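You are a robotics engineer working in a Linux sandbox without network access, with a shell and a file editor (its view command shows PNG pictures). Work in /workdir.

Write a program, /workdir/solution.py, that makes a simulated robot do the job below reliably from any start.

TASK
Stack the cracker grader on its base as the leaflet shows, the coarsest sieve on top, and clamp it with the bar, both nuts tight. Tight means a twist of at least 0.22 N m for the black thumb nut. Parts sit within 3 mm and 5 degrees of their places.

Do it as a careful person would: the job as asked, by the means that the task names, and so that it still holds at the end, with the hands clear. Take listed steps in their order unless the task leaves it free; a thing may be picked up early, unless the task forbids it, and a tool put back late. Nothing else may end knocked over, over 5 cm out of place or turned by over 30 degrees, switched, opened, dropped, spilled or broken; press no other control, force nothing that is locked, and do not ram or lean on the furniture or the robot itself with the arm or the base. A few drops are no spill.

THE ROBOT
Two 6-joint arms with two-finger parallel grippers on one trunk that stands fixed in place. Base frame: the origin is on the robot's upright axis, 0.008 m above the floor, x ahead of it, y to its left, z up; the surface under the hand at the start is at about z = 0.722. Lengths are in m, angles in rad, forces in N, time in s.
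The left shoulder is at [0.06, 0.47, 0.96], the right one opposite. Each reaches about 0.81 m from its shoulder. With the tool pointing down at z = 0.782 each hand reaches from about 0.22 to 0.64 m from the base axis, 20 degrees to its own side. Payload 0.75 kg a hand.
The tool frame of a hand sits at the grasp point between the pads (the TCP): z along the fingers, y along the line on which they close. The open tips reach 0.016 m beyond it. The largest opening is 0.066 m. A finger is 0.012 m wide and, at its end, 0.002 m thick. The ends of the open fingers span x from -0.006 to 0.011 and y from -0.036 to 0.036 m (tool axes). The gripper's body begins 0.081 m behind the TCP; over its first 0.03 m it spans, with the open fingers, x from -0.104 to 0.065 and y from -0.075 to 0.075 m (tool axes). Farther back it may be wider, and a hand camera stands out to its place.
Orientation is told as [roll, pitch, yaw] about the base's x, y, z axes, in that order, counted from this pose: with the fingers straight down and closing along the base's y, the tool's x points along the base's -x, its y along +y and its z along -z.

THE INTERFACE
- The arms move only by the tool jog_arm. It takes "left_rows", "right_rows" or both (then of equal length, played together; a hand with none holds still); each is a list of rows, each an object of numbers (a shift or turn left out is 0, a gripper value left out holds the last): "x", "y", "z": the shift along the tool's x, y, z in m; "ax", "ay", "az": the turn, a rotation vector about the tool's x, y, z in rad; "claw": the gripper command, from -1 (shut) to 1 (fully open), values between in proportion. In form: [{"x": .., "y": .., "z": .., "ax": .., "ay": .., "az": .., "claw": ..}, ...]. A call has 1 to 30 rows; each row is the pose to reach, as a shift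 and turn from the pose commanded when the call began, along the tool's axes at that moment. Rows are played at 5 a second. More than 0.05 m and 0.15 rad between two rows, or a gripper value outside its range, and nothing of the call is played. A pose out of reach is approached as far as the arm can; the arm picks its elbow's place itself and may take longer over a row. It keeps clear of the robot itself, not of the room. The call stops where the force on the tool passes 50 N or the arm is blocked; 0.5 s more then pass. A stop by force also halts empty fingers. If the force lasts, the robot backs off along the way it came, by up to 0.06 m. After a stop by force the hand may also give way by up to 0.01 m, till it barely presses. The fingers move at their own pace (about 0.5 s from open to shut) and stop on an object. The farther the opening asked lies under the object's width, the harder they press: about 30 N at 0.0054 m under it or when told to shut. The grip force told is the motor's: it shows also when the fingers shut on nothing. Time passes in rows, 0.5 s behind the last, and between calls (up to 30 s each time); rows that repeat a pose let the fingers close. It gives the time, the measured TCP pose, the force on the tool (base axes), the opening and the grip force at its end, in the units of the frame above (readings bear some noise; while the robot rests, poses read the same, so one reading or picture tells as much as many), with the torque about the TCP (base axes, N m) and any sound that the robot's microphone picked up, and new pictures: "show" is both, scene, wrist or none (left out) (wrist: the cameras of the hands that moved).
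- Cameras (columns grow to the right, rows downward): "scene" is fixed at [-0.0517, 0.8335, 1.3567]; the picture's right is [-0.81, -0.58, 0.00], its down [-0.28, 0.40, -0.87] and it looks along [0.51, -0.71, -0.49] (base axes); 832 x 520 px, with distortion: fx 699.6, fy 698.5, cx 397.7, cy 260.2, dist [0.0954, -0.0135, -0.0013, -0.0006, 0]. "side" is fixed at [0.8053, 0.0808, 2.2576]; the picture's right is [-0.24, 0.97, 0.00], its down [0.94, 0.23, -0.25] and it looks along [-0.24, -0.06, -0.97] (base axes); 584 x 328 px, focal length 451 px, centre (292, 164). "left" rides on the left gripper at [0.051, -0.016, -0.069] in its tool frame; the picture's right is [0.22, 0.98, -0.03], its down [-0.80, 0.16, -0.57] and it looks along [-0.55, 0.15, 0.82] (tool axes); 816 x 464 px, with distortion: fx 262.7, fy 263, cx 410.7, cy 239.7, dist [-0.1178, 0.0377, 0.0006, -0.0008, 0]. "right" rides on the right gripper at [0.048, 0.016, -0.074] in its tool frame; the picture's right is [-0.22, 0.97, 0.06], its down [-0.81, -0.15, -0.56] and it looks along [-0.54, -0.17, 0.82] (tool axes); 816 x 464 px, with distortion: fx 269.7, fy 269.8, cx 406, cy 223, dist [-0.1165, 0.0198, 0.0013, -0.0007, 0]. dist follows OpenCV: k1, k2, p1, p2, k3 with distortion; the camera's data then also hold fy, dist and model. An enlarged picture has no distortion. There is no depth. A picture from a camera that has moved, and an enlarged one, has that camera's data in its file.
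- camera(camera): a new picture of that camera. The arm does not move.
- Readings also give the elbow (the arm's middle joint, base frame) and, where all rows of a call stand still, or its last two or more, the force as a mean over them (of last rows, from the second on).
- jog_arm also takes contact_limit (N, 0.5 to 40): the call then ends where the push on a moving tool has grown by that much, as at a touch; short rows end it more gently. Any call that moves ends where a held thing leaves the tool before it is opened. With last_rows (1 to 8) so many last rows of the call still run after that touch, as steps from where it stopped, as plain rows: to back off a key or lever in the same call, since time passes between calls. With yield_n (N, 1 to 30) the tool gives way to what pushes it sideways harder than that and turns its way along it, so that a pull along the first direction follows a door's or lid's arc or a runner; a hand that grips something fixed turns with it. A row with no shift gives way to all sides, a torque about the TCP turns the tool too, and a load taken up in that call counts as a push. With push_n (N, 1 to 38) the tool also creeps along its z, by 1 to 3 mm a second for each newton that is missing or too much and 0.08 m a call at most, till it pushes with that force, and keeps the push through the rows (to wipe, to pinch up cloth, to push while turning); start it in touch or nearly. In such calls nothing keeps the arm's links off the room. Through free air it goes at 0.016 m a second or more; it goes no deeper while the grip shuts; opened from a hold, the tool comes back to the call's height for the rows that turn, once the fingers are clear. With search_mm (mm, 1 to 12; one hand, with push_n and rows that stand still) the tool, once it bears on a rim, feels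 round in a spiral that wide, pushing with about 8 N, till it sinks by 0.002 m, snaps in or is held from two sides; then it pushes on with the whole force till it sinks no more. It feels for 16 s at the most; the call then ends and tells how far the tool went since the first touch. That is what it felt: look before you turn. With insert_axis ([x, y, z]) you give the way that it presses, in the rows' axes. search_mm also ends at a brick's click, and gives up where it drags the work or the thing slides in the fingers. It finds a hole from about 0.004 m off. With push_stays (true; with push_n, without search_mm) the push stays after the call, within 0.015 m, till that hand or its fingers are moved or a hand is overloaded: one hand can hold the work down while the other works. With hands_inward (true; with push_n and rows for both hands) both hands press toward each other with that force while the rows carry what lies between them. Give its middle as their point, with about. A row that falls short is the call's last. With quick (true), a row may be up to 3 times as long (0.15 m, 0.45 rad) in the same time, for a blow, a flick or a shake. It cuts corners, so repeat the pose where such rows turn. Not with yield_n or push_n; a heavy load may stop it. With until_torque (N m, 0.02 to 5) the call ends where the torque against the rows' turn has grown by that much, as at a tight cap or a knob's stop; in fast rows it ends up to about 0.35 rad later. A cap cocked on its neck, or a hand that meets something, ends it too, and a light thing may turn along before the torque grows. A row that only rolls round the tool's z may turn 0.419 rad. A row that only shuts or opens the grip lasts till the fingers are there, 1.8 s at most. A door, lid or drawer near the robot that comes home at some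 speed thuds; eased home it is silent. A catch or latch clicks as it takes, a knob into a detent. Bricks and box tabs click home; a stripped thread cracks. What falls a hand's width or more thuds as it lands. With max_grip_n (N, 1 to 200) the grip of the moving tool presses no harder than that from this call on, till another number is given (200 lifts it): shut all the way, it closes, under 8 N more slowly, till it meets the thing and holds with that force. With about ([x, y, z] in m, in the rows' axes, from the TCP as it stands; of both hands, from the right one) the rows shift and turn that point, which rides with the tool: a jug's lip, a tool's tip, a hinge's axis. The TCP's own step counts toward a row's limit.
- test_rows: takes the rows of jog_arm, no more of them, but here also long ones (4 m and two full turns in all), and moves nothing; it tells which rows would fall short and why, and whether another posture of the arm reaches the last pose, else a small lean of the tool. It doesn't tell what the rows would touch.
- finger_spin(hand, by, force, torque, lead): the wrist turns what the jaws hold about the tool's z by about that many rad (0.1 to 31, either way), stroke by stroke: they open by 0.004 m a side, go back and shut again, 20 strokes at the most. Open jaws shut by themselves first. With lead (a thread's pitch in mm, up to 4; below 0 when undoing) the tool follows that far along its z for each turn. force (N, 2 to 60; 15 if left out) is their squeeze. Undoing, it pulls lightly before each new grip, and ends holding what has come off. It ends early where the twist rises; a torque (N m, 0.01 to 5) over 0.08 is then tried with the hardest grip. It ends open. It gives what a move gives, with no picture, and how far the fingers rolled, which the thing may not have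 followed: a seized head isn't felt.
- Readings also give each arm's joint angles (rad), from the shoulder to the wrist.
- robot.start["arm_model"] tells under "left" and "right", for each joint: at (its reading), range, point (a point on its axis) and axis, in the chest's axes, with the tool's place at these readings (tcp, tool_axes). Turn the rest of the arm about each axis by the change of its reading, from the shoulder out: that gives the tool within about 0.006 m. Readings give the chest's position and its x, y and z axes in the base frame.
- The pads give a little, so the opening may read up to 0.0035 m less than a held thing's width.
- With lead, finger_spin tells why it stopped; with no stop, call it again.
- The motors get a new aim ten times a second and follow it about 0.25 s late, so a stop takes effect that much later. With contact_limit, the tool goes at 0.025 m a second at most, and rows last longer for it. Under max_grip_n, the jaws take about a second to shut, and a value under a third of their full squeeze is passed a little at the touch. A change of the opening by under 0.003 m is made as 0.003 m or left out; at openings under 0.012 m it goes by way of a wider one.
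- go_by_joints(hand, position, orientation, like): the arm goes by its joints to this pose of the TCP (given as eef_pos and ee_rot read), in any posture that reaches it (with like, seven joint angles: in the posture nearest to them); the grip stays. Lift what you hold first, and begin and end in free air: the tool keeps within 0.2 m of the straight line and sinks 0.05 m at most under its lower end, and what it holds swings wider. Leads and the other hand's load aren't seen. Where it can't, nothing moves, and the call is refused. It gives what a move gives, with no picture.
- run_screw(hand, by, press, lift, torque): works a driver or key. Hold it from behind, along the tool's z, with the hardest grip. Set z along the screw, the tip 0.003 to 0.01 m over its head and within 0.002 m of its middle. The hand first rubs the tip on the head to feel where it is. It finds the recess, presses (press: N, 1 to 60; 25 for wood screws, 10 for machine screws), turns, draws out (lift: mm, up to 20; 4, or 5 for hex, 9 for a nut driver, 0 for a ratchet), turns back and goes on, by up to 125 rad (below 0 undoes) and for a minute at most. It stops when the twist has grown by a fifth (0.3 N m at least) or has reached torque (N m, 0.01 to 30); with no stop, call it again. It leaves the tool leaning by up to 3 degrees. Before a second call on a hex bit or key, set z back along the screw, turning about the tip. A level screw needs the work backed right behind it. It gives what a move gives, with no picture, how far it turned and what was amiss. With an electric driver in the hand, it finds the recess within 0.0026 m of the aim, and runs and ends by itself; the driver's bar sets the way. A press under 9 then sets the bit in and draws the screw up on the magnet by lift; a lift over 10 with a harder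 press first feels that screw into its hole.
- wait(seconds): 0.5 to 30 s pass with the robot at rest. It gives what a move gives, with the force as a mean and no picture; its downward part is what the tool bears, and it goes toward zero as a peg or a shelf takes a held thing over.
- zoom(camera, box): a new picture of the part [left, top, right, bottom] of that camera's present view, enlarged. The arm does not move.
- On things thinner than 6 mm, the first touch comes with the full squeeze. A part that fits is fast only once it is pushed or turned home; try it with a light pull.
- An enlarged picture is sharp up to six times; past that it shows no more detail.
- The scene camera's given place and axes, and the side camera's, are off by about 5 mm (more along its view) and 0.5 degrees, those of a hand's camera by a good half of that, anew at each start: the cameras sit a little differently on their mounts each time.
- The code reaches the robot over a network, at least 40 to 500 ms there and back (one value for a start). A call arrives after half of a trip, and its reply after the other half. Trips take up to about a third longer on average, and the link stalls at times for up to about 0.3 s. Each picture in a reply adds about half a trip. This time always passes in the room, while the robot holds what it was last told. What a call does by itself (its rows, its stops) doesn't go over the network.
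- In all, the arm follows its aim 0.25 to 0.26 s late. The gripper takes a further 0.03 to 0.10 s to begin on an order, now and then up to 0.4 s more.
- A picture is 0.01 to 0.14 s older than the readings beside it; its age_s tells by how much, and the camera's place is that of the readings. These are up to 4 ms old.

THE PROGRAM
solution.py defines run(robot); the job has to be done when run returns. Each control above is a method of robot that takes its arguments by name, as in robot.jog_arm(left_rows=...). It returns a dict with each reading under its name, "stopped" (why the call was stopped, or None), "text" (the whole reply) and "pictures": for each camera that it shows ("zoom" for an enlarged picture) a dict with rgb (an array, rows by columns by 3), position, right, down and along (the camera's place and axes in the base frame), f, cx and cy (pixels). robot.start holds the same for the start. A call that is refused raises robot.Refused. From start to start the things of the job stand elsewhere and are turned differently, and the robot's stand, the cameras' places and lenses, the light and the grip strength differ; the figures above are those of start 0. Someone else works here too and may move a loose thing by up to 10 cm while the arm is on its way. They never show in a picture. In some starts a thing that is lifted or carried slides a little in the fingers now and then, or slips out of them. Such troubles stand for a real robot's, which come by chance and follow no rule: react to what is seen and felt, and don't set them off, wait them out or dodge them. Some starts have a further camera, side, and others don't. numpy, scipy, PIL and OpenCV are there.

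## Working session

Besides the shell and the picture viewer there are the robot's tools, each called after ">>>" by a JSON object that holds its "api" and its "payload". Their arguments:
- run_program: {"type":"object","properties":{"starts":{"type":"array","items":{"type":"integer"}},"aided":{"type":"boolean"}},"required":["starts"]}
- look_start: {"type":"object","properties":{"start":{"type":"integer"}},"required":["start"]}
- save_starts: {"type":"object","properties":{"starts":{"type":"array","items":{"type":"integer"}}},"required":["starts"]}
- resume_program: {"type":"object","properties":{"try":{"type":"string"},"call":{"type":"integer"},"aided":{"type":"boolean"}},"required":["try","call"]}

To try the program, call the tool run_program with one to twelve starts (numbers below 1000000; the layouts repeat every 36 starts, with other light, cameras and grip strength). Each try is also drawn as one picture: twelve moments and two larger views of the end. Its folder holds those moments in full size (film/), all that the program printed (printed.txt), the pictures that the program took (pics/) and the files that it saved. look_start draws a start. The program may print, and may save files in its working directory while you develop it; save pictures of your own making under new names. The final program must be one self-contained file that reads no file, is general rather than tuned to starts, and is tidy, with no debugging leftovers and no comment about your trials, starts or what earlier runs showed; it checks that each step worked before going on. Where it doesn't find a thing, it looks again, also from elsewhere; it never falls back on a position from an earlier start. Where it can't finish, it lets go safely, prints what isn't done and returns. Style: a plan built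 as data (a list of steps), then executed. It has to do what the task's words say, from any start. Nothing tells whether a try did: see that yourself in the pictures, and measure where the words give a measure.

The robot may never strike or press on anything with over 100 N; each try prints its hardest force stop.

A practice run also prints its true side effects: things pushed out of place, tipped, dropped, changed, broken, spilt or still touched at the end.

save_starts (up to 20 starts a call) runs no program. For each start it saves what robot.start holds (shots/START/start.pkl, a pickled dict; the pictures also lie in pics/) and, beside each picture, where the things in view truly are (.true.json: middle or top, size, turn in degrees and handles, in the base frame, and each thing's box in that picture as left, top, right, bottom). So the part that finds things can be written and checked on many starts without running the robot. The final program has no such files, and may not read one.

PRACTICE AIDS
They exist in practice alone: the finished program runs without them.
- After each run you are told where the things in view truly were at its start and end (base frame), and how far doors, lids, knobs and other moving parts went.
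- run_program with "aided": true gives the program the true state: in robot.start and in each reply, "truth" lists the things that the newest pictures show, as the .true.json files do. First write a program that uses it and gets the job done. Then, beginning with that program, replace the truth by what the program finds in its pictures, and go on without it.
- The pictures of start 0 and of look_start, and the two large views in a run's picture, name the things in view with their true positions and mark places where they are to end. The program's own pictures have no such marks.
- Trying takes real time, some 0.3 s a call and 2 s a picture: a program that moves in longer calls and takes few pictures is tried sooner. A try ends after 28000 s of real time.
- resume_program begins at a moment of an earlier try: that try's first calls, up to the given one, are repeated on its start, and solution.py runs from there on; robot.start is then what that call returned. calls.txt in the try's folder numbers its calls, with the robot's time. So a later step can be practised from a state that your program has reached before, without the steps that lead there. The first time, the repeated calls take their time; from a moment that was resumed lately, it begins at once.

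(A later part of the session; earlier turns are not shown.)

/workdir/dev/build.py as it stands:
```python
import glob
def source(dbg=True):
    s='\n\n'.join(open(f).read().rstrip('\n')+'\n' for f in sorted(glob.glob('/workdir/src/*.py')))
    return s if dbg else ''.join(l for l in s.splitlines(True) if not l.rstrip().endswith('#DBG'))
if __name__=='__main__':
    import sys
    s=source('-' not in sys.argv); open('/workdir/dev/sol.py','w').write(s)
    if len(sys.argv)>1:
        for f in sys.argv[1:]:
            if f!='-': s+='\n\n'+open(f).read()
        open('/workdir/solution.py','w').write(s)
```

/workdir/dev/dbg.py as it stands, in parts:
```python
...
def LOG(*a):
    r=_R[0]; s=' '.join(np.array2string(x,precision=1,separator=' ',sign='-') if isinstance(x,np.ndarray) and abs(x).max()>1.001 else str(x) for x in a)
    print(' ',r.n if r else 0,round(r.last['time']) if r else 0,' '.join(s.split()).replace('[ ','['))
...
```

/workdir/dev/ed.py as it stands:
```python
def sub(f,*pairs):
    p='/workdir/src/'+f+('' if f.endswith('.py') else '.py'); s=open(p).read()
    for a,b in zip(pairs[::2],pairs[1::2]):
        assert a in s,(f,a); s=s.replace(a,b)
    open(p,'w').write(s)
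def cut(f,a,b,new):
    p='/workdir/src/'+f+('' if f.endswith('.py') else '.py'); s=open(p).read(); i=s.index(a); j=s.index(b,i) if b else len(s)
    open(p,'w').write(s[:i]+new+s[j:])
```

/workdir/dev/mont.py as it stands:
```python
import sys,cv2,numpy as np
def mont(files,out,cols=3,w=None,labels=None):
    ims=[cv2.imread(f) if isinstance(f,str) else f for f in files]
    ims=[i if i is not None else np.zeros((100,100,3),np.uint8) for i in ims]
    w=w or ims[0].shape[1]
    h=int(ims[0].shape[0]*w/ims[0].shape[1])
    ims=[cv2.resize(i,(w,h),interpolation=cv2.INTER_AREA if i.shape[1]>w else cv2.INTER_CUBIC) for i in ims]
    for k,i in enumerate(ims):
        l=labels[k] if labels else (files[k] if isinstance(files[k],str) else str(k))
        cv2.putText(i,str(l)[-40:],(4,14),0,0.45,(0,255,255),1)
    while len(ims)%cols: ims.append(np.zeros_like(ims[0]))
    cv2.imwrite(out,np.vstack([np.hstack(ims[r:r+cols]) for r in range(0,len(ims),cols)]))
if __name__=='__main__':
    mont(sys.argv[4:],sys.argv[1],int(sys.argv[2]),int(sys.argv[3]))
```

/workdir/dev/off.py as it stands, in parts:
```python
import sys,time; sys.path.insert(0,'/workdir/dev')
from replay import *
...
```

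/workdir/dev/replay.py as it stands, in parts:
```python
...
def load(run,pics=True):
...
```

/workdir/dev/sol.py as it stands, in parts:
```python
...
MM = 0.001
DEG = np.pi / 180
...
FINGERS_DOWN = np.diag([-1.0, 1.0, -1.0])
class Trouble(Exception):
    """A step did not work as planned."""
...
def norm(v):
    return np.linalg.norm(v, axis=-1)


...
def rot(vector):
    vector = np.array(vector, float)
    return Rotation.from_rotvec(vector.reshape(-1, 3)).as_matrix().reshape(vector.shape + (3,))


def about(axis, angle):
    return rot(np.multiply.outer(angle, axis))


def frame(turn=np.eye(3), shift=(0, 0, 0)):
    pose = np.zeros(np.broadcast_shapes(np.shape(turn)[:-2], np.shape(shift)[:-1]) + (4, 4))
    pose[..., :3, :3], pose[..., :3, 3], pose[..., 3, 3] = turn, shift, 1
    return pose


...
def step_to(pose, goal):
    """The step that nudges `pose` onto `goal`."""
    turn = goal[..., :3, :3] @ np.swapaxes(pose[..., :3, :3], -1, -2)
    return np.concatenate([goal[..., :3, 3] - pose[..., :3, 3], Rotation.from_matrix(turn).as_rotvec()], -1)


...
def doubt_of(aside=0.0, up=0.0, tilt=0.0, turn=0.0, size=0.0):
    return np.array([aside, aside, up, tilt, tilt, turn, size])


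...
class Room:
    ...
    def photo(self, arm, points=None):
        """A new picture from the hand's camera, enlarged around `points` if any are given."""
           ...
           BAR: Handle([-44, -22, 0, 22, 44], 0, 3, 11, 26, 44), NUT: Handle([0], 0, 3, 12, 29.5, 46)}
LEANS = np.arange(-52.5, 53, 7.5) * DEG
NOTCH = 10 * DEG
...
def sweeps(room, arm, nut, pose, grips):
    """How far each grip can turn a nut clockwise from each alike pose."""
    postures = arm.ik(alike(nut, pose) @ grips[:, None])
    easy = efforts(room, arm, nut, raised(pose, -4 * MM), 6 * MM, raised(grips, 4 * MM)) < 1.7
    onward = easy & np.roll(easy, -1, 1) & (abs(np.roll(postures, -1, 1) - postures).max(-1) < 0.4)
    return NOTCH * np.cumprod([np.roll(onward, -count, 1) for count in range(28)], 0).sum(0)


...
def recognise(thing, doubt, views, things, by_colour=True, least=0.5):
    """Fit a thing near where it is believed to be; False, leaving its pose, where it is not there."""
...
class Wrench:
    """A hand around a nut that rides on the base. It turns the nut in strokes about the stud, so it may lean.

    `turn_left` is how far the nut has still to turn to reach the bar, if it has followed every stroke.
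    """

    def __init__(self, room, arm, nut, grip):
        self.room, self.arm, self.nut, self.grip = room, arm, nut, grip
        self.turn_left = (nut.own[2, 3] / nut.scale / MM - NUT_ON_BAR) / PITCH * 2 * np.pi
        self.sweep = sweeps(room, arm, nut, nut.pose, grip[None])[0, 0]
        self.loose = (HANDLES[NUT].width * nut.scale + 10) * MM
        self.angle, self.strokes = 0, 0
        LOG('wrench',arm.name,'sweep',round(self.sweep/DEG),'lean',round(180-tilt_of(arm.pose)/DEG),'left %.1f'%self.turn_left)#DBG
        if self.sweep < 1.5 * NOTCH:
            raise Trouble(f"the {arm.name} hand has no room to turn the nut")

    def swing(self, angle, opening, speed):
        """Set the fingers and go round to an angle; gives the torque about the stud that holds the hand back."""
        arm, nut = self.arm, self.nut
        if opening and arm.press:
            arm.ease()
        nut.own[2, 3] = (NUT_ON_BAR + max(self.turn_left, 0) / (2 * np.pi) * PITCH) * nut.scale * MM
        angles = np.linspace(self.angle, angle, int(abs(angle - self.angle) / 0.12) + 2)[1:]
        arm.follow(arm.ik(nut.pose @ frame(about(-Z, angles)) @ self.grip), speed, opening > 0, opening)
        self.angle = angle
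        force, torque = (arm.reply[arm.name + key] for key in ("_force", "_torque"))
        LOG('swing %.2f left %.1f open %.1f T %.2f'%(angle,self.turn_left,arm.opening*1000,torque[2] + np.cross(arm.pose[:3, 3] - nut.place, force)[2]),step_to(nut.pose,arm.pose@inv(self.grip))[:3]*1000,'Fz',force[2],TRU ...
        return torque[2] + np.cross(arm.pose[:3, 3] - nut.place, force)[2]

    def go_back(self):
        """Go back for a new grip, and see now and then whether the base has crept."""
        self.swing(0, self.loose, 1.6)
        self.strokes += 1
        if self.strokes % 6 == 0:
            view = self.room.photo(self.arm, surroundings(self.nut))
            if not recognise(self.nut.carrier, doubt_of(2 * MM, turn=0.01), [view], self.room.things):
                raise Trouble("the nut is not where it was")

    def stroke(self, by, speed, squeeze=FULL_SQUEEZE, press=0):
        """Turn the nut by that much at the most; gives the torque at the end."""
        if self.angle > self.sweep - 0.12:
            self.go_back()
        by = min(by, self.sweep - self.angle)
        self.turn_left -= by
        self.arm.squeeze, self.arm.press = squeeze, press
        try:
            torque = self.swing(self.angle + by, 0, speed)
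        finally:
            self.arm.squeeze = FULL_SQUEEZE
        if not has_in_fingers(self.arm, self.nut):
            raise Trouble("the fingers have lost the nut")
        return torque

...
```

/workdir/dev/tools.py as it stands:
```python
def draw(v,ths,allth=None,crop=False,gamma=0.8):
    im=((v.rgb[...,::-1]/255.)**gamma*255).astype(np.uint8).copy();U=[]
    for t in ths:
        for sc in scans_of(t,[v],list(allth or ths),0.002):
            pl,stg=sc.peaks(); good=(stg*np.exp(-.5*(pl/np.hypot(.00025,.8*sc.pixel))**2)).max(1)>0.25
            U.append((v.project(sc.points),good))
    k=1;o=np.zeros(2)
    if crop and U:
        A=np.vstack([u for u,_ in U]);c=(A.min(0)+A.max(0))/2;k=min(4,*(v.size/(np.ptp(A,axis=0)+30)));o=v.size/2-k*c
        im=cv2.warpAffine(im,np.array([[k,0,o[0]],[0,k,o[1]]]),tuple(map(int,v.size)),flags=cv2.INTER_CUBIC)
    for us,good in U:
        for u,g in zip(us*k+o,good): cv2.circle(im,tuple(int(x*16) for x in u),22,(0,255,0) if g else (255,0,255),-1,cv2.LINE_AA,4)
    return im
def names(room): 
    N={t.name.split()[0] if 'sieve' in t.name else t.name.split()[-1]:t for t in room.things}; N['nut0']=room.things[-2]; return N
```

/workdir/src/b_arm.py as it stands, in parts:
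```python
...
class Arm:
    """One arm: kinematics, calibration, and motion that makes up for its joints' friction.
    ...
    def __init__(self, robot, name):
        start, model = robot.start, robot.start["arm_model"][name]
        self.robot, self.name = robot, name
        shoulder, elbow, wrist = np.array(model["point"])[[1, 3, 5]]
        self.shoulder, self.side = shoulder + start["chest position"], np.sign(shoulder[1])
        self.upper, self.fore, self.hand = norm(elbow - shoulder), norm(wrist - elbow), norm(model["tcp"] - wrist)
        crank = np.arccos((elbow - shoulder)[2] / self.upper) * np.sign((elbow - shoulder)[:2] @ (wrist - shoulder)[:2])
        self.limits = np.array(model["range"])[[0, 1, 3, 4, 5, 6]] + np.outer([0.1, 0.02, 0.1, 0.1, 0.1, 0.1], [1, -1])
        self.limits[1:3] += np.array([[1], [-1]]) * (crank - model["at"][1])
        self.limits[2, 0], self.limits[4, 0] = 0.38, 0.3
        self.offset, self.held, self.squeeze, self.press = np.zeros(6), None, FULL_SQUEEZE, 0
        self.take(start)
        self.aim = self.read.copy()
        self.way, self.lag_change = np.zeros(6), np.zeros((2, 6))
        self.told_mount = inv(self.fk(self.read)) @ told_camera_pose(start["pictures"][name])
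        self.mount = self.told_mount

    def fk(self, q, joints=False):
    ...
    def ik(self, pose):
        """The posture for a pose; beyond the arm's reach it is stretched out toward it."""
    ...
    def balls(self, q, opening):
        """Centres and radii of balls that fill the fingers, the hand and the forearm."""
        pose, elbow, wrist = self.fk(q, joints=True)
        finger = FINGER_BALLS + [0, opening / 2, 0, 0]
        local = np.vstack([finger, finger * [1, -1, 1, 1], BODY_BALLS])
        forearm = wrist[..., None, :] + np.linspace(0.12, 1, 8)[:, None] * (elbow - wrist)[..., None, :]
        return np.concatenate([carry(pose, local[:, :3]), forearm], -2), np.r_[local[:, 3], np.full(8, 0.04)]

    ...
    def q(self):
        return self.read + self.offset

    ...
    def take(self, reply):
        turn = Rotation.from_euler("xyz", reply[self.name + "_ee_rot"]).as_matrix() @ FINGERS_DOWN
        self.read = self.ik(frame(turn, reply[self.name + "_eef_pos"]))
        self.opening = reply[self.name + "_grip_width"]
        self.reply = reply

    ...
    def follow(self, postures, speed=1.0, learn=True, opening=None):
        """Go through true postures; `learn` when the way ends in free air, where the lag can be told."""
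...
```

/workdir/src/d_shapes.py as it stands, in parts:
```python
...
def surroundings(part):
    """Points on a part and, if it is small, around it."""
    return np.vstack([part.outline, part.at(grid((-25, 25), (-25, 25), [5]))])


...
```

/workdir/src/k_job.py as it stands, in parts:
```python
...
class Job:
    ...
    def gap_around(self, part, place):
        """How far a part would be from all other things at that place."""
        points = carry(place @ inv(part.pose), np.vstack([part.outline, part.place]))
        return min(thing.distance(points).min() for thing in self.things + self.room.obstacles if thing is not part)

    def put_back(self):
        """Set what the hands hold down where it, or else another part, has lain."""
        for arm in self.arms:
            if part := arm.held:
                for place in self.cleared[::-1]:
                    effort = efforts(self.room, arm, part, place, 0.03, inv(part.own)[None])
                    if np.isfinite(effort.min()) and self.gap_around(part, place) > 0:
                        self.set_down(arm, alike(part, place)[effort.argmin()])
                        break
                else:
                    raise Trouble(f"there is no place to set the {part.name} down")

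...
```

```bash
cd /workdir && cat > /tmp/e2.py <<'EOF'
import sys; sys.path.insert(0,'/workdir/dev')
from ed import *
sub('g_grip','LEANS = np.arange(-52.5, 53, 7.5) * DEG','LEANS = np.unique(np.outer([-1, 1], [0, 7.5, 15, 22.5, 30, 37, 42, 45.5, 49, 52.5])) * DEG')
sub('b_arm','[0.1, 0.02, 0.1, 0.1, 0.1, 0.1]','[0.1, 0.005, 0.1, 0.1, 0.1, 0.1]')
sub('j_wrench','''if it has followed every stroke.
''','''if it has followed every stroke.
    `drift` is how far the hand has been found to stray for each rad of a stroke.
''','''        self.sweep = sweeps(room, arm, nut, nut.pose, grip[None])[0, 0]
''','','''        self.angle, self.strokes = 0, 0
''','''        self.angle, self.strokes, self.look_after, self.drift = 0, 0, 3, np.zeros(3)
        self.sweep = self.free_sweep()
''','''        if self.sweep < 1.5 * NOTCH:
            raise Trouble(f"the {arm.name} hand has no room to turn the nut")
''','''
    def free_sweep(self):
        sweep = sweeps(self.room, self.arm, self.nut, self.nut.pose, self.grip[None])[0, 0]
        if sweep < 1.5 * NOTCH:
            raise Trouble(f"the {self.arm.name} hand has no room to turn the nut")
        return sweep
''','''        arm.follow(arm.ik(nut.pose @ frame(about(-Z, angles)) @ self.grip), speed, opening > 0, opening)
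''','''        tools = frame(shift=-np.outer(angles, self.drift)) @ nut.pose @ frame(about(-Z, angles)) @ self.grip
        arm.follow(arm.ik(tools), speed, opening > 0, opening)
''')
cut('j_wrench','    def go_back','    def stroke','''    def go_back(self):
        """Go back for a new grip; now and then see whether the strokes have made the base creep, and steer against that."""
        self.swing(0, self.loose, 1.6)
        self.strokes += 1
        if self.strokes < self.look_after:
            return
        before, view = self.nut.place, self.room.photo(self.arm, surroundings(self.nut))
        if not recognise(self.nut.carrier, doubt_of(2 * MM, turn=0.01), [view], self.room.things):
            raise Trouble("the nut is not where it was")
        creep = self.nut.place - before
        self.look_after = 3 if norm(creep) > 0.7 * MM else 6
        if self.look_after == 3:
            self.drift = np.clip(self.drift * self.sweep + 1.5 * creep / self.strokes, -3 * MM, 3 * MM) / self.sweep
            self.sweep = self.free_sweep()
            LOG('creep',creep*1000,'drift',self.drift*self.sweep*1000,'sweep',round(self.sweep/DEG))#DBG
        self.strokes = 0

''')
sub('k_job','''where it, or else another part, has lain."""
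''','''where it, or else another part, has lain, or between such places."""
        between = [frame(shift=(a + b) / 2) for a, b in itertools.combinations(self.ground, 2)]
''','for place in self.cleared[::-1]:','for place in self.cleared[::-1] + [place for place in between if self.gap_around(part, place) > 0.01]:')
EOF
python3 /tmp/e2.py; grep -n "def place" -A3 src/d_shapes.py; dev/mk 025_start256 10
```

```text
123:    def place(self):
124-        return self.pose[:3, 3]
125-
126-    @property
resume 025_start256 call 300
```

>>> {"api": "resume_program", "payload": {"try": "025_start256", "call": 300, "aided": true}}

```text
start 256: the program ran to its end; ended at 1079 s after 347 calls; force stops 0; side effects: none; picture: runs/026_start256/film.png
truly, at the start (base frame, m): grader base middle [0.51, -0.051, 0.829], turned -122.0 degrees; crumb pan middle [0.587, -0.415, 0.752], turned -27.0 degrees; medium sieve middle [0.365, 0.335, 0.754], turned -52.0 degrees; fine sieve middle [0.579, 0.326, 0.751], turned 80.0 degrees; coarse sieve middle [0.362, 0.146, 0.754], turned 125.0 degrees; grader lid middle [0.527, -0.253, 0.749], turned 132.0 degrees; clamp bar middle [0.347, -0.307, 0.742], turned 89.0 degrees; black thumb nut middle [0.354, -0.149, 0.735], turned -151.0 degrees; black thumb nut middle [0.43, -0.385, 0.743], turned -81.0 degrees; grader parts board middle [0.418, 0.243, 0.732], turned -90.0 degrees; grader parts board middle [0.442, -0.334, 0.732], turned -98.0 degrees
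truly, at the end (base frame, m): grader base middle [0.505, -0.043, 0.829], turned -117.0 degrees; crumb pan middle [0.505, -0.043, 0.79], turned 26.0 degrees; medium sieve middle [0.505, -0.044, 0.817], turned 68.0 degrees; fine sieve middle [0.505, -0.044, 0.844], turned 77.0 degrees; coarse sieve middle [0.505, -0.045, 0.872], turned 108.0 degrees; grader lid middle [0.504, -0.045, 0.894], turned -136.0 degrees; clamp bar middle [0.504, -0.043, 0.914], turned -117.0 degrees; black thumb nut middle [0.542, 0.029, 0.934], turned 129.0 degrees; black thumb nut middle [0.43, -0.385, 0.743], turned -81.0 degrees; grader leaflet middle [0.764, -0.098, 0.861], turned -92.0 degrees; grader parts board middle [0.442, -0.334, 0.732], turned -98.0 degrees; grader parts board middle [0.418, 0.243, 0.732], turned -90.0 degrees
truly, parts that move: brown mailer left inner wall turns from 90 (shut) to 0 (open) degrees: 0 at the start, 0 to 0 on the way, 0 at the end; brown mailer left wall top turns from 90 (shut) to 0 (open) degrees: 0 at the start, 0 to 0 on the way, 0 at the end; brown mailer left outer wall turns from 90 (shut) to 0 (open) degrees: 0 at the start, 0 to 0 on the way, 0 at the end; brown mailer left back ear turns from 90 (shut) to 0 (open) degrees: 0 at the start, 0 to 0 on the way, 0 at the end; brown mailer left front ear turns from 90 (shut) to 0 (open) degrees: -0 at the start, -0 to -0 on the way, -0 at the end; brown mailer left lid wing turns from 90 (shut) to 0 (open) degrees: 0 at the start, 0 to 0 on the way, 0 at the end; brown mailer lid turns from 90 (shut) to 0 (open) degrees: -0 at the start, -0 to -0 on the way, -0 at the end
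```

```bash
cd /workdir && dev/lg 026 | grep -E "STEP|Trouble|down|GAVE|creep|wrench|gauge|swing|Error|File" | cut -c1-150 | head -90
```

```text
STEP 10 lay the bar over the studs 300 469 cpu 1
 326 533 gauge bar 0.80 base [0.1 -0.5 -0.5 -1.5] miss [-0.7 -3.5 26.8 12.4 20.2 2.2] TM(0 -5 27.2 t1)
 338 544 down [0.2 0.6 24.9]
 339 546 down [1.1 0.6 25.4]
 340 546 down [-0.1 -0. 22.1]
 342 546 gauge bar 0.84 base [-0.28 0.44 0.03 -0.74] miss [-0.5 0.6 22. -4.6 2.1 -2. ] TM(0 0 22.2 t1)
 352 576 gauge bar 0.86 base [-0.05 -0.62 0.44 0.13] miss [0. 0.1 32.8 3.9 -3.2 1.1] TM(1 0 33.2 t1)
 363 586 down [0.1 0.9 24.1]
 364 587 down [-0.4 0.4 20.6]
 365 588 down [-1. -0.6 16.8]
 366 588 down [0.1 -0.1 17.4]
 367 589 down [-0. 0.7 16.9]
 368 590 down [-0. 0.5 12.3]
 369 591 down [0.3 0.9 9.7]
 370 592 down [-0.7 -0.2 4.8]
 371 593 down [-0.3 -0.1 2.2]
 372 593 down [-0.19 -0.07 -0.39]
 374 593 gauge bar 0.90 base [-0.01 0.37 0.06 0.66] miss [-0.2 0.6 0.1 -7.8 -11.7 -0.3] TM(0 0 0.2 t1)
 379 598 gauge bar 0.89 base [-0.04 0.21 0.34 -0.17] miss [-0. 0.6 -0.2 -9.9 -15.2 0.6] TM(0 0 0.2 t0)
STEP 11 start the first nut 379 598 cpu 7
 401 651 gauge nut 0.97 base [1.5 -1.1 -0.5 1.7] miss [-1.7 -2.6 7.9 -9.8 13. ] TM(-0 -4 7.9 t1)
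 409 659 down [-0. 0. 3.2]
 410 660 down [-0. -0.1 3.2]
 411 660 down [0.2 0.6 2.2]
 413 660 gauge nut 0.91 base [-0.6 -0.9 -0.4 1.6] miss [0.5 1.9 2.1 -17.5 -0.9] TM(-1 0 1.9 t1)
 424 702 gauge nut 0.98 base [0.8 1. 0.4 -3.1] miss [-0.8 -1.2 11.7 -6.3 -4.5] TM(-1 -1 11.9 t1)
 430 708 down [0.3 0.3 3.5]
 431 709 down [0.02 -0.09 0.66]
 432 710 down [0.04 -0.14 0.66]
 433 710 down [0.11 -0.19 0.63]
 434 711 down [-0.01 -0.05 0.64]
 436 711 gauge nut 0.94 base [-1.7 -1.3 -0.1 0.1] miss [1.2 2. 0.1 4.8 5.2] TM(-1 0 -0.1 t0)
 446 748 gauge nut 0.95 base [0.7 1. 1.4 -2.5] miss [-0.3 -1.5 5.8 25.8 -9. ] TM(-1 -2 5.9 t2)
 459 761 down [-1.2 0.8 3. ]
 460 762 down [-0.72 0.03 0.72]
 461 762 down [-0.64 0.02 0.66]
 462 763 down [-0.41 0.27 0.51]
 463 764 down [-0.37 0.21 0.51]
 465 764 gauge nut 0.94 base [-1.4 0.6 -2.1 7.4] miss [1.3 0.5 0.3 4.4 9.5] TM(1 0 -0.1 t0)
 478 792 set down [355.1 -149.6 733.8] T(355 -148 735 y-155 t0)
Trouble at 'start the first nut': the nut does not go onto its place
 505 850 gauge nut 0.90 base [0.9 -1.2 0.6 -3. ] miss [-1.4 -2.9 7.3 -2.2 12.1] TM(-1 -4 6.9 t0)
 516 860 down [0.06 -0.12 0.02]
 518 860 gauge nut 0.96 base [-1.5 -0.2 -0.3 6. ] miss [1.4 1.3 0.2 -1.3 6.6] TM(-0 -1 -0.1 t0)
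 528 896 gauge nut 0.94 base [1.5 1.4 1.2 -5.6] miss [-0.7 -0.5 8. 18. -6.2] TM(-0 -2 7.9 t1)
 539 906 down [-0.2 -0.3 1.8]
 540 907 down [-0.1 -0.3 1.8]
 541 908 down [0.2 -0.2 1.4]
 543 908 gauge nut 0.95 base [-0.6 -0.3 -2. 6. ] miss [1. 0.9 1.5 -28.1 10.7] TM(1 -1 0.9 t2)
 552 941 gauge nut 0.96 base [0.5 -0.1 1.5 -5. ] miss [-0.8 -0.9 9.3 39. -17.3] TM(-0 -2 8.9 t3)
 558 947 down [-0.3 0.4 2.8]
 559 948 down [0.04 0.03 0.65]
 560 949 down [0.04 0.03 0.65]
 561 950 down [0.11 0.01 0.63]
 562 950 down [0.11 0.02 0.66]
 564 950 gauge nut 0.95 base [-1. 0.4 -0.8 0.9] miss [0.7 0.1 0.4 -10.1 1.9] TM(1 -1 -0.1 t0)
 564 950 wrench right sweep 30 lean 37 left 43.8
 565 953 swing 0.52 left 43.2 open 27.9 T 0.21 [-0.1 0.7 1.2] Fz -2.6 T(554 19 934 y-94 t0) T(510 -50 829 y-122 t0 s0.975)
 566 956 swing 0.00 left 43.2 open 39.0 T -0.15 [1.3 -1.2 -3. ] Fz -3.9 T(554 19 934 y-94 t0) T(510 -50 829 y-122 t0 s0.975)
 567 959 swing 0.52 left 42.7 open 28.2 T 0.18 [-1. -0.1 -3.8] Fz -4.6 T(554 19 934 y-125 t0) T(510 -50 829 y-122 t0 s0.975)
 568 961 swing 0.00 left 42.7 open 38.2 T 0.03 [-2.6 2.4 0.6] Fz -4.9 T(554 19 934 y-124 t0) T(510 -50 829 y-122 t0 s0.975)
 569 964 swing 0.52 left 42.2 open 27.9 T 0.14 [-1.1 0. -0.3] Fz -0.7 T(554 19 934 y-156 t0) T(510 -50 829 y-122 t0 s0.975)
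 570 966 swing 0.00 left 42.2 open 39.0 T 0.06 [-3.4 2.1 -0.5] Fz -5.5 T(554 19 934 y-148 t0) T(510 -50 829 y-122 t0 s0.975)
 571 966 creep [1.3 2.6 0. ] drift [0.42 0.87 0. ] sweep 20
 572 970 swing 0.35 left 41.8 open 27.9 T -0.13 [-4.1 2.1 -1.5] Fz 11.6 T(552 24 934 y-176 t1) T(509 -47 830 y-121 t1 s0.975)
 573 972 swing 0.00 left 41.8 open 39.0 T 0.18 [-6.7 4.8 -3.8] Fz -4.2 T(550 22 934 y-171 t0) T(508 -48 829 y-121 t0 s0.975)
 574 975 swing 0.35 left 41.5 open 28.6 T 0.12 [-7.5 5.2 -3.9] Fz 2.9 T(546 26 934 y165 t0) T(506 -46 829 y-119 t0 s0.975)
 575 977 swing 0.00 left 41.5 open 38.6 T 0.36 [-11.4 7.1 -3.5] Fz -4.6 T(546 26 934 y165 t0) T(506 -46 829 y-119 t0 s0.975)
 576 980 swing 0.35 left 41.1 open 28.5 T -0.19 [-9.3 7. -3.3] Fz 9.3 T(544 27 934 y144 t0) T(506 -45 829 y-118 t0 s0.975)
 577 982 swing 0.00 left 41.1 open 38.5 T 0.41 [-12.3 7.9 -3.9] Fz -4.6 T(544 27 934 y144 t0) T(505 -45 829 y-118 t0 s0.975)
Trouble at 'start the first nut': the nut is not where it was
Trouble at 'start the first nut': no hand can bring the nut to its place
Trouble at 'start the first nut': row 1 steps farther than a row can; nothing moved
Trouble at 'start the first nut': row 1 steps farther than a row can; nothing moved
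GAVE UP
Trouble at 'take the hands away': row 1 steps farther than a row can; nothing moved
Trouble at 'take the hands away': row 1 steps farther than a row can; nothing moved
Trouble at 'take the hands away': row 1 steps farther than a row can; nothing moved
Trouble at 'take the hands away': row 1 steps farther than a row can; nothing moved
Trouble at 'take the hands away': row 1 steps farther than a row can; nothing moved
```

```bash
cd /workdir && cat dev/track.py | cut -c1-220; cat > dev/t26.py <<'EOF'
from off import *
def recs(d):
    f=open(d+'/rec.pkl','rb'); o=[]
    while True:
        try: o.append(pickle.load(f))
        except EOFError: return o
if __name__=='__main__':
  R=recs('/workdir/runs/026_start256'); n=300
  for r in R[1:]:
    if isinstance(r[2],str): print('REF',r[0],str(r[1])[:300]); continue
    n+=1
    if n in(568,573,577) : print(n,r[2]['text'][:900])
    if 563<=n<=582 and r[0]=='jog_arm': print(n,np.round(r[2]['right_joint angles'],2),r[2]['right_force'],r[2]['left_force'],np.round(r[2]['left_eef_pos'],3))
EOF
cd dev; python3 t26.py | cut -c1-700 | head -70
```

```text
from off import *
np.set_printoptions(precision=2)
def track(run,want):
    st,c=load(run,False)
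    class Rb: start=st
    A={h:Arm(Rb,h) for h in('left','right')}; C={}
    c=[x for x in c if not isinstance(x[2],str)]
    for i,(n,k,r) in enumerate(c):
        if n=='go_by_joints': C[k['hand']]=frame(Rotation.from_euler('xyz',k['orientation']).as_matrix()@FINGERS_DOWN,k['position'])
        if n=='jog_arm':
            h='left' if 'left_rows' in k else 'right'; w=k[h+'_rows'][-1]
            C[h]=C[h]@frame(rot([w['ax'],w['ay'],w['az']]),[w['x'],w['y'],w['z']])
            if i+1 in want:
                a=A[h]; a.take(r); W=np.r_[r[h+'_force'],r[h+'_torque']]
                print(i+1,'q',a.read,'aim-read',np.round((a.ik(C[h])-a.read)*1000))
if __name__=='__main__': track('025_start256',[579,580,581,582,589,590,592,593,602,603,605,606,615,616,618,619,624,625,626])
565 [ 0.85  0.88  0.    0.7  -0.24  0.9   0.28] [-18.1, -21.4, -2.6] [1.6, -10.9, -5.0] [ 0.36 -0.03  1.02]
566 [ 0.74  0.92  0.    0.61  0.21  0.98 -0.47] [-24.4, -22.1, -3.9] [1.6, -11.0, -4.8] [ 0.36 -0.03  1.02]
567 [ 0.85  0.88  0.    0.7  -0.24  0.9   0.28] [-20.7, -25.2, -4.6] [2.0, -10.9, -5.1] [ 0.36 -0.03  1.02]
568 time: 961.1
left_eef_pos: [0.3651, -0.0293, 1.0223]
left_ee_rot: [-0.559, -1.246, 0.804]
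left_force: [2.3, -10.5, -3.4]
left_torque: [0.08, 0.15, 0.33]
left_grip_width: 0.0396
left_gripper_force: 0.0
left_joint angles: [1.358, 0.808, 0.0, 0.922, -1.299, 1.536, 1.902]
left_elbow: [0.1149, 0.218, 1.1241]
right_eef_pos: [0.5448, 0.0244, 0.9475]
right_ee_rot: [-0.094, -0.652, 1.185]
right_force: [-24.5, -21.5, -4.9]
right_torque: [0.14, -0.21, -0.1]
right_grip_width: 0.0382
right_gripper_force: 0.0
right_joint angles: [0.745, 0.918, 0.0, 0.62, 0.209, 0.977, -0.469]
right_elbow: [0.2621, -0.2839, 1.0949]
right joints allow a turn about the tool's z of: [3.491, -2.443]
chest position: [0.0001, 0.0001, 0.9602]
chest axes: [[1.0, 0.0, 0.0], [0.0, 1.0, 0.0], [0.0, 0.0, 1.0]]
568 [ 0.74  0.92  0.    0.62  0.21  0.98 -0.47] [-24.5, -21.5, -4.9] [2.3, -10.5, -3.4] [ 0.36 -0.03  1.02]
569 [ 0.84  0.87  0.    0.72 -0.22  0.88  0.24] [-17.7, -23.7, -0.7] [1.8, -10.8, -5.5] [ 0.36 -0.03  1.02]
570 [ 0.74  0.91  0.    0.64  0.23  0.96 -0.52] [-24.5, -21.7, -5.5] [2.5, -11.0, -5.0] [ 0.36 -0.03  1.02]
572 [ 0.82  0.87  0.    0.72 -0.06  0.86 -0.02] [14.0, 14.0, 11.6] [2.1, -12.1, -5.7] [ 0.36 -0.03  1.02]
573 time: 971.8
left_eef_pos: [0.365, -0.0294, 1.0224]
left_ee_rot: [-0.559, -1.246, 0.805]
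left_force: [1.5, -10.6, -3.6]
left_torque: [0.08, 0.13, 0.32]
left_grip_width: 0.0396
left_gripper_force: 0.0
left_joint angles: [1.358, 0.808, 0.0, 0.922, -1.299, 1.536, 1.902]
left_elbow: [0.1149, 0.218, 1.1241]
right_eef_pos: [0.5417, 0.0294, 0.9428]
right_ee_rot: [-0.101, -0.649, 1.22]
right_force: [-23.6, -23.0, -4.2]
right_torque: [0.12, -0.29, -0.11]
right_grip_width: 0.039
right_gripper_force: 0.3
right_joint angles: [0.752, 0.935, 0.0, 0.597, 0.218, 0.986, -0.497]
right_elbow: [0.262, -0.2809, 1.0901]
right joints allow a turn about the tool's z of: [3.491, -2.443]
chest position: [0.0001, 0.0001, 0.9602]
chest axes: [[1.0, 0.0, 0.0], [0.0, 1.0, 0.0], [0.0, 0.0, 1.0]]
573 [ 0.75  0.94  0.    0.6   0.22  0.99 -0.5 ] [-23.6, -23.0, -4.2] [1.5, -10.6, -3.6] [ 0.36 -0.03  1.02]
574 [ 0.82  0.87  0.    0.73 -0.06  0.86 -0.02] [-4.8, -6.5, 2.9] [2.1, -11.6, -4.8] [ 0.36 -0.03  1.02]
575 [ 0.76  0.93  0.    0.61  0.21  0.99 -0.49] [-24.4, -22.5, -4.6] [3.4, -16.3, -3.4] [ 0.36 -0.03  1.02]
576 [ 0.83  0.87  0.    0.73 -0.07  0.86 -0.01] [12.3, 12.1, 9.3] [3.0, -16.3, -3.7] [ 0.36 -0.03  1.02]
577 time: 981.6
left_eef_pos: [0.3646, -0.0295, 1.0229]
left_ee_rot: [-0.562, -1.246, 0.806]
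left_force: [4.1, -16.6, -3.4]
left_torque: [0.1, 0.09, 0.27]
left_grip_width: 0.0396
left_gripper_force: 0.1
left_joint angles: [1.358, 0.808, 0.0, 0.922, -1.299, 1.536, 1.902]
left_elbow: [0.1149, 0.218, 1.1241]
right_eef_pos: [0.5358, 0.0326, 0.9428]
right_ee_rot: [-0.111, -0.648, 1.225]
right_force: [-24.7, -22.7, -4.6]
right_torque: [0.18, -0.25, -0.09]
right_grip_width: 0.0385
right_gripper_force: 0.1
right_joint angles: [0.764, 0.916, 0.0, 0.635, 0.206, 0.965, -0.489]
right_elbow: [0.2579, -0.28, 1.0951]
right joints allow a turn about the tool's z of: [3.491, -2.443]
chest position: [0.0001, 0.0001, 0.9602]
```

View /workdir/runs/026_start256/film.png

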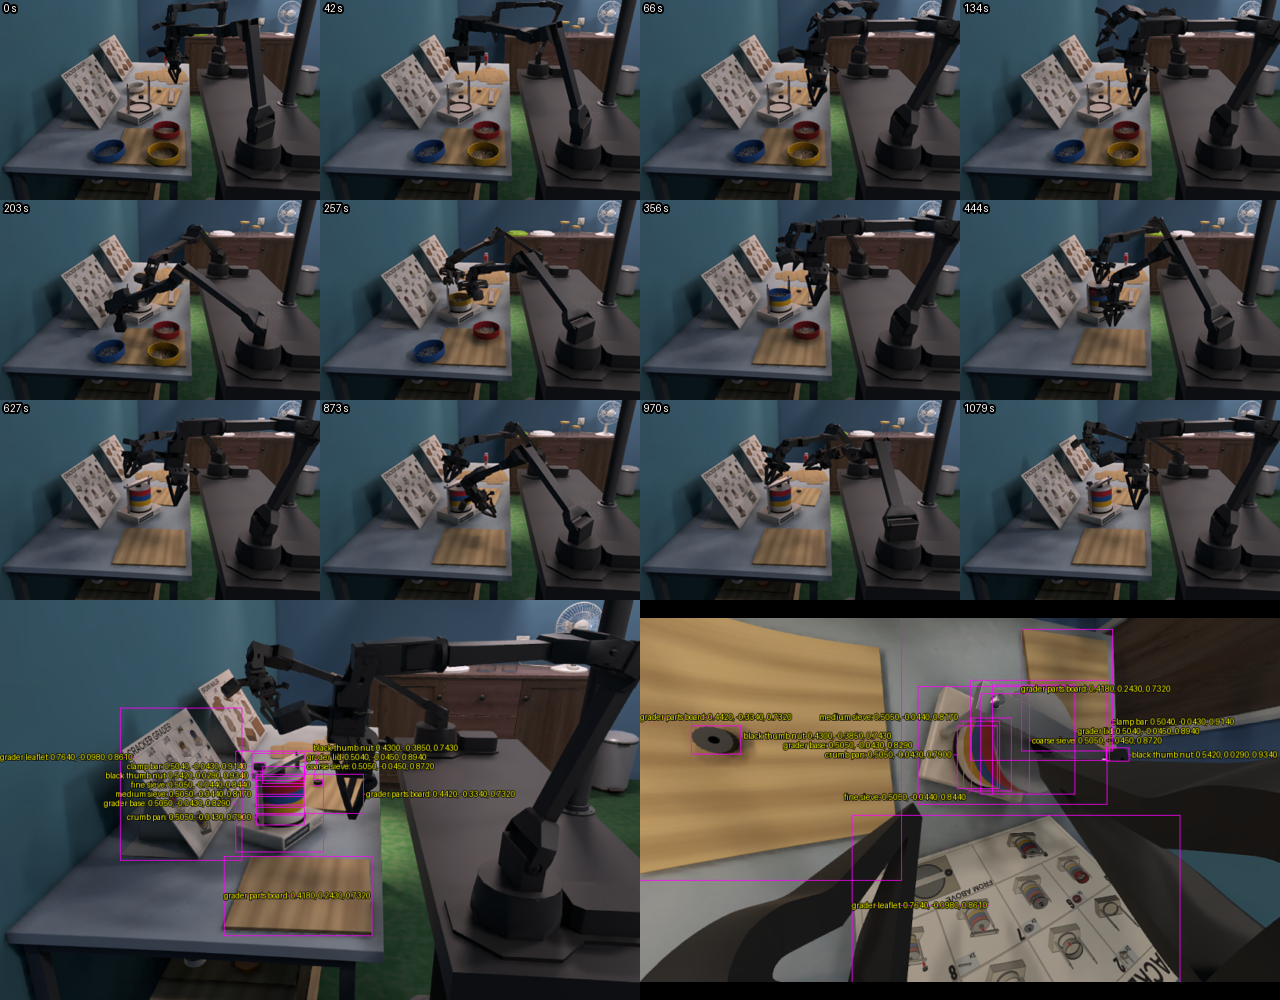

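```bash
cd /workdir && cat > dev/t26.py <<'EOF'
from off import *
def recs(d):
    f=open('/workdir/runs/'+d+'/rec.pkl','rb'); o=[]
    while True:
        try: o.append(pickle.load(f))
        except EOFError: return o
def chain(*runs):
    R=None
    for d,n in runs:
        r=recs(d); R=r if R is None else R+r[1:]
        if n:
            k=[i for i,x in enumerate(R) if i and not isinstance(x[2],str)][n-1]; R=R[:k+1]
    return R
def track(R,want,text=False):
    class Rb: start=R[0]
    A={h:Arm(Rb,h) for h in('left','right')}; C={}; i=0
    for n,k,r in R[1:]:
        if isinstance(r,str):
            if i in want: print('REF',r,[round(v,3) for v in [v for v in k.values() if isinstance(v,list)][0][0].values()])
            continue
        i+=1
        if n=='go_by_joints': C[k['hand']]=frame(Rotation.from_euler('xyz',k['orientation']).as_matrix()@FINGERS_DOWN,k['position'])
        if n=='jog_arm':
            h='left' if 'left_rows' in k else 'right'; w=k[h+'_rows'][-1]
            C[h]=C[h]@frame(rot([w['ax'],w['ay'],w['az']]),[w['x'],w['y'],w['z']])
            if i in want:
                a=A[h]; a.take(r)
                print(i,h[0],len(k[h+'_rows']),r['time'],'q',a.read,'aim-read',np.round((a.ik(C[h])-a.read)*1000),'d',np.round(step_to(a.fk(a.read),C[h])[:3]*1000,1),[l for l in r['text'].split('\n') if not l.startswith(('left','right','chest','time'))] or '')
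if __name__=='__main__':
    track(chain(('025_start256',300),('026_start256',0)),[*range(562,590),*range(625,648)])
EOF
cd dev; python3 t26.py | sed -E 's/ +/ /g' | cut -c1-260 | grep -v "^[0-9]* l "| head -60
```

```text
562 r 1 950.5 q [ 0.76 1.1 0.44 0.12 0.95 -0.32] aim-read [ 2. -12. 5. 1. -11. 6.] d [-0.2 1.7 7.7] 
565 r 7 953.3 q [ 0.85 1.08 0.5 -0.24 0.9 0.28] aim-read [ 25. 24. -65. -86. 57. 148.] d [-0.9 2.7 8.4] 
566 r 7 955.5 q [ 0.74 1.12 0.42 0.21 0.98 -0.47] aim-read [ 20. -47. 59. -69. -63. 134.] d [-0.5 2. 13.3] 
567 r 8 958.7 q [ 0.85 1.08 0.5 -0.24 0.9 0.28] aim-read [ 31. 13. -64. -95. 50. 155.] d [-2.3 5.6 16.4] 
568 r 7 961.1 q [ 0.75 1.11 0.42 0.21 0.98 -0.47] aim-read [ 20. -48. 66. -77. -71. 138.] d [ 0.9 1.1 12.3] 
569 r 8 964.1 q [ 0.85 1.06 0.53 -0.22 0.88 0.24] aim-read [ 41. 27. -80. -118. 64. 196.] d [-4. 7.9 12.9] 
570 r 6 966.1 q [ 0.74 1.1 0.45 0.24 0.96 -0.52] aim-read [ 32. -40. 44. -110. -62. 194.] d [-0.6 4.3 13.1] 
572 r 7 969.7 q [ 0.82 1.06 0.53 -0.06 0.86 -0.02] aim-read [ 40. -1. -27. -133. 17. 218.] d [-3.7 6.4 12.5] 
573 r 5 971.8 q [ 0.75 1.13 0.4 0.22 0.98 -0.5 ] aim-read [ 30. -48. 58. -105. -71. 189.] d [-0.3 3.8 14.5] 
574 r 7 974.9 q [ 0.82 1.06 0.54 -0.06 0.85 -0.02] aim-read [ 38. -2. -32. -138. 22. 223.] d [-2.2 5.2 15.1] 
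575 r 5 976.7 q [ 0.76 1.12 0.41 0.21 0.99 -0.49] aim-read [ 28. -42. 50. -103. -73. 187.] d [ 1.7 3.9 14. ] 
576 r 7 979.7 q [ 0.83 1.06 0.54 -0.07 0.86 -0.01] aim-read [ 33. -2. -30. -134. 20. 220.] d [-0.3 3.4 14.6] 
577 r 5 981.6 q [ 0.76 1.11 0.44 0.21 0.96 -0.49] aim-read [ 26. -28. 20. -105. -47. 189.] d [ 2.7 3.2 14.1] 
581 r 1 985.0 q [ 0.75 1.11 0.44 0.26 0.99 -0.64] aim-read [ 40. -45. 31. -87. -60. 181.] d [-5.7 11.6 21.4] 
582 r 1 985.8 q [ 0.75 1.11 0.44 0.27 1. -0.65] aim-read [ 34. -46. 35. -97. -69. 184.] d [-0.8 8.1 21.4] 
583 r 5 987.8 q [ 0.74 1.11 0.32 0.32 1.15 -0.76] aim-read [ 31. -91. 89. -87. -103. 159.] d [-0.6 4.6 32.2] 
586 r 21 1000.7 q [-0.11 0.09 1.55 -0.07 1.37 -0.18] aim-read [ 67. -273. 246. -20. 9. 215.] d [-76.5 23. 4.8] 
REF row 1 steps farther than a row can; nothing moved [-0.041, 0.027, -0.011, -0.067, 0.018, 0.0]
REF row 1 steps farther than a row can; nothing moved [-0.043, 0.029, -0.011, -0.07, 0.021, 0.0]
REF row 1 steps farther than a row can; nothing moved [-0.041, 0.027, -0.011, -0.067, 0.018, 0.0]
REF row 1 steps farther than a row can; nothing moved [-0.043, 0.029, -0.011, -0.07, 0.021, 0.0]
REF row 1 steps farther than a row can; nothing moved [-0.041, 0.027, -0.011, -0.067, 0.018, 0.0]
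REF row 1 steps farther than a row can; nothing moved [-0.043, 0.029, -0.011, -0.07, 0.021, 0.0]
```

```bash
cd /workdir/dev && cat > t27.py <<'EOF'
from t26 import *
import re,collections
R=chain(('025_start256',300),('026_start256',0)); R=[R[0]]+[r for r in R[1:] if not isinstance(r[2],str)]
cnt=collections.defaultdict(list)
for i,(n,k,r) in enumerate(R[1:],1):
    for l in r['text'].split('\n'): cnt[re.sub(r'[-\d.]+','#',l)[:70]].append(i)
for k,v in cnt.items():
    if len(v)<300: print(k,len(v),v[:8])
for i in(562,565,566):
    print(i,{k:v for k,v in R[i][1].items() if 'rows' not in k})
    for w in R[i][1]['right_rows']: print('  ',np.array(list(w.values()))*1000)
    print(R[i][2]['right_eef_pos'],R[i][2]['right_ee_rot'])
EOF
python3 t27.py
```

```text
left joints allow a turn about the tool's z of: [#, #] 187 [2, 5, 7, 9, 11, 13, 15, 16]
right joints allow a turn about the tool's z of: [#, #] 290 [4, 29, 31, 33, 35, 37, 39, 40]
taken 70 [6, 8, 10, 12, 14, 17, 19, 21]
left_mean force: [#, #, #] 46 [16, 40, 62, 69, 95, 99, 105, 133]
right_mean force: [#, #, #] 46 [16, 40, 62, 69, 95, 99, 105, 133]
# times; it has an f, cx and cy of its own 84 [54, 56, 58, 61, 77, 92, 97, 114]
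right hand out of reach, approached as far as the arm can: row # (row  3 [565, 600, 603]
562 {'max_grip_n': 200}
   [ 0.95  0.12  1.18 -0.54  2.11  5.89]
[0.5478, 0.023, 0.9492] [-0.096, -0.651, 1.082]
565 {'max_grip_n': 12}
   [    0.     0.     0.     0.     0.     0. -1000.]
   [  -15.14    -0.1    -21.2     42.72   -43.84    36.62 -1000.  ]
   [  -15.23     1.09   -21.52    88.14   -48.89   103.38 -1000.  ]
   [  -16.22     2.1    -21.96   145.87   -50.47   185.64 -1000.  ]
   [   -3.03     4.38    -2.08   204.33   -14.37   269.57 -1000.  ]
   [   -3.85     4.84    -2.24   255.81   -14.57   338.61 -1000.  ]
   [   -4.43     5.02    -2.5    295.39   -15.71   391.11 -1000.  ]
[0.545, 0.0264, 0.9528] [-0.082, -0.7, 0.686]
566 {'max_grip_n': 200}
   [  0.     0.    -0.     0.    -0.     0.   169.49]
   [ -7.1   -2.41  -8.67 -51.2  -12.81 -54.72 169.49]
   [ -14.44   -5.32  -18.13  -98.96  -32.87 -107.18  169.49]
   [ -13.89   -6.26  -17.7  -151.06  -33.38 -180.23  169.49]
   [ -17.72   -7.52  -20.7  -212.26  -40.06 -265.31  169.49]
   [   2.27   -6.71    3.19 -264.98    4.66 -341.66  169.49]
   [   2.5    -7.24    3.6  -302.99    4.26 -391.13  169.49]
[0.5487, 0.0209, 0.944] [-0.095, -0.648, 1.18]
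```

```bash
cd /workdir/dev && cat > t27.py <<'EOF'
from t26 import *
import re,collections
def scan(R,name,first=0):
    class Rb: start=R[0]
    A={h:Arm(Rb,h) for h in('left','right')}; C={}; i=0; lo=9
    for n,k,r in R[1:]:
        if isinstance(r,str): continue
        i+=1
        if n=='go_by_joints': C[k['hand']]=frame(Rotation.from_euler('xyz',k['orientation']).as_matrix()@FINGERS_DOWN,k['position'])
        if n=='jog_arm':
            h='left' if 'left_rows' in k else 'right'
            P=np.array([C[h]@frame(rot([w['ax'],w['ay'],w['az']]),[w['x'],w['y'],w['z']]) for w in k[h+'_rows']]); C[h]=P[-1]; q=A[h].ik(P)
            odd=[l for l in r['text'].split('\n') if not re.match(r'(left_|right_|chest|time|(left|right) joints allow)',l)]
            if odd and i>first:
                A[h].take(r); print(name,i,odd); print(np.round(q[-8:],2),'read',A[h].read); return
            lo=min(lo,q[:,2].min())
    print(name,'fine, lowest elbow aim',round(lo,2))
scan(chain(('025_start256',300),('026_start256',0)),'026')
for d in sorted(glob.glob('/workdir/runs/02[45]_*')):
    try: scan(recs(os.path.basename(d)),os.path.basename(d))
    except KeyError: pass
EOF
python3 t27.py
```

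```text
026 565 ['right hand out of reach, approached as far as the arm can: row 7 (row 7: the arm would meet the other arm; short by 0.001 m and 0.105 rad)']
[[ 0.76  1.09  0.44  0.12  0.94 -0.32]
 [ 0.78  1.02  0.5   0.07  0.89 -0.24]
 [ 0.8   1.01  0.54 -0.    0.86 -0.11]
 [ 0.82  1.01  0.54 -0.1   0.86  0.05]
 [ 0.84  1.06  0.5  -0.2   0.89  0.21]
 [ 0.86  1.08  0.47 -0.27  0.92  0.34]
 [ 0.88  1.1   0.43 -0.33  0.96  0.43]] read [ 0.85  1.08  0.5  -0.24  0.9   0.28]
024_start0 fine, lowest elbow aim 0.42
024_start113 778 ['stops so far: 1, the hardest at 50 N', 'stopped in row 25 (left hand): the force on the tool passed its limit at 50 N (the readings are from after the stop); the commanded pose is now the measured one']
[[-0.88  0.81  1.12 -0.4   0.86  0.53]
 [-0.88  0.86  1.15 -0.45  0.83  0.64]
 [-0.88  0.86  1.17 -0.5   0.81  0.74]
 [-0.87  0.87  1.2  -0.53  0.79  0.83]
 [-0.87  0.87  1.22 -0.57  0.77  0.92]
 [-0.87  0.88  1.24 -0.6   0.75  1.  ]
 [-0.87  0.88  1.26 -0.64  0.73  1.07]
 [-0.86  0.89  1.28 -0.67  0.71  1.14]] read [-0.84  0.74  1.08 -0.39  0.84  0.53]
024_start153 fine, lowest elbow aim 0.42
024_start194 124 ['stopped in row 1 (left hand): the held thing left the tool; the commanded pose is now the measured one']
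[[-0.63  0.63  1.31 -0.03  1.1  -0.26]
 [-0.64  0.63  1.33 -0.03  1.09 -0.37]
 [-0.65  0.63  1.35 -0.04  1.08 -0.47]
 [-0.65  0.63  1.36 -0.04  1.06 -0.55]
 [-0.66  0.63  1.37 -0.04  1.05 -0.62]
 [-0.66  0.63  1.38 -0.05  1.04 -0.68]
 [-0.67  0.63  1.39 -0.05  1.04 -0.74]
 [-0.67  0.63  1.4  -0.05  1.03 -0.79]] read [-0.68  0.95  1.14 -0.01  1.05  1.51]
024_start37 fine, lowest elbow aim 0.42
024_start76 fine, lowest elbow aim 0.45
025_start113 fine, lowest elbow aim 0.44
025_start195 fine, lowest elbow aim 0.41
025_start215 fine, lowest elbow aim 0.37
025_start225 fine, lowest elbow aim 0.38
025_start244 fine, lowest elbow aim 0.41
025_start256 fine, lowest elbow aim 0.24
```

```bash
cd /workdir/dev && cat > t28.py <<'EOF'
from t26 import *
def gaps(R,want=None):
    R=[R[0]]+[r for r in R[1:] if not isinstance(r[2],str)]
    class Rb: start=R[0]
    A=[Arm(Rb,h) for h in('left','right')]; o=[]
    for i,(n,k,r) in enumerate(R[1:],1):
        if 'left_eef_pos' not in r: continue
        for a in A: a.take(r)
        (c,ra),(d,rb)=[a.balls(a.q,a.opening) for a in A]
        g=norm(c[:,None]-d)-ra[:,None]-rb; k=np.unravel_index(g.argmin(),g.shape); o.append((round(g.min()*1000),i,int(k[0]),int(k[1])))
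    return o
o=gaps(chain(('025_start256',300),('026_start256',0)))
print([x for x in o if 560<x[1]<578]); print([x for x in sorted(o) if x[1]<560][:3])
for d in sorted(glob.glob('/workdir/runs/02[45]_*')): print(d[-12:],sorted(gaps(recs(os.path.basename(d))))[0])
EOF
python3 t28.py
```

```text
[(46, 561, 32, 62), (46, 562, 32, 62), (15, 565, 32, 62), (55, 566, 32, 62), (14, 567, 32, 62), (52, 568, 32, 62), (18, 569, 32, 62), (55, 570, 32, 62), (28, 572, 32, 62), (49, 573, 32, 62), (25, 574, 32, 62), (45, 575, 32, 62), (23, 576, 32, 62), (44, 577, 32, 62)]
[(32, 549, 58, 49), (35, 292, 18, 49), (36, 295, 18, 49)]
s/024_start0 (33, 540, 16, 49)
024_start113 (43, 801, 56, 26)
024_start153 (75, 84, 51, 18)
024_start194 (50, 282, 41, 18)
/024_start37 (19, 680, 18, 52)
/024_start76 (37, 290, 56, 40)
025_start113 (65, 568, 41, 0)
025_start195 (47, 123, 26, 52)
025_start215 (28, 596, 16, 49)
025_start225 (20, 607, 0, 40)
025_start244 (29, 203, 41, 49)
025_start256 (30, 507, 18, 49)
```

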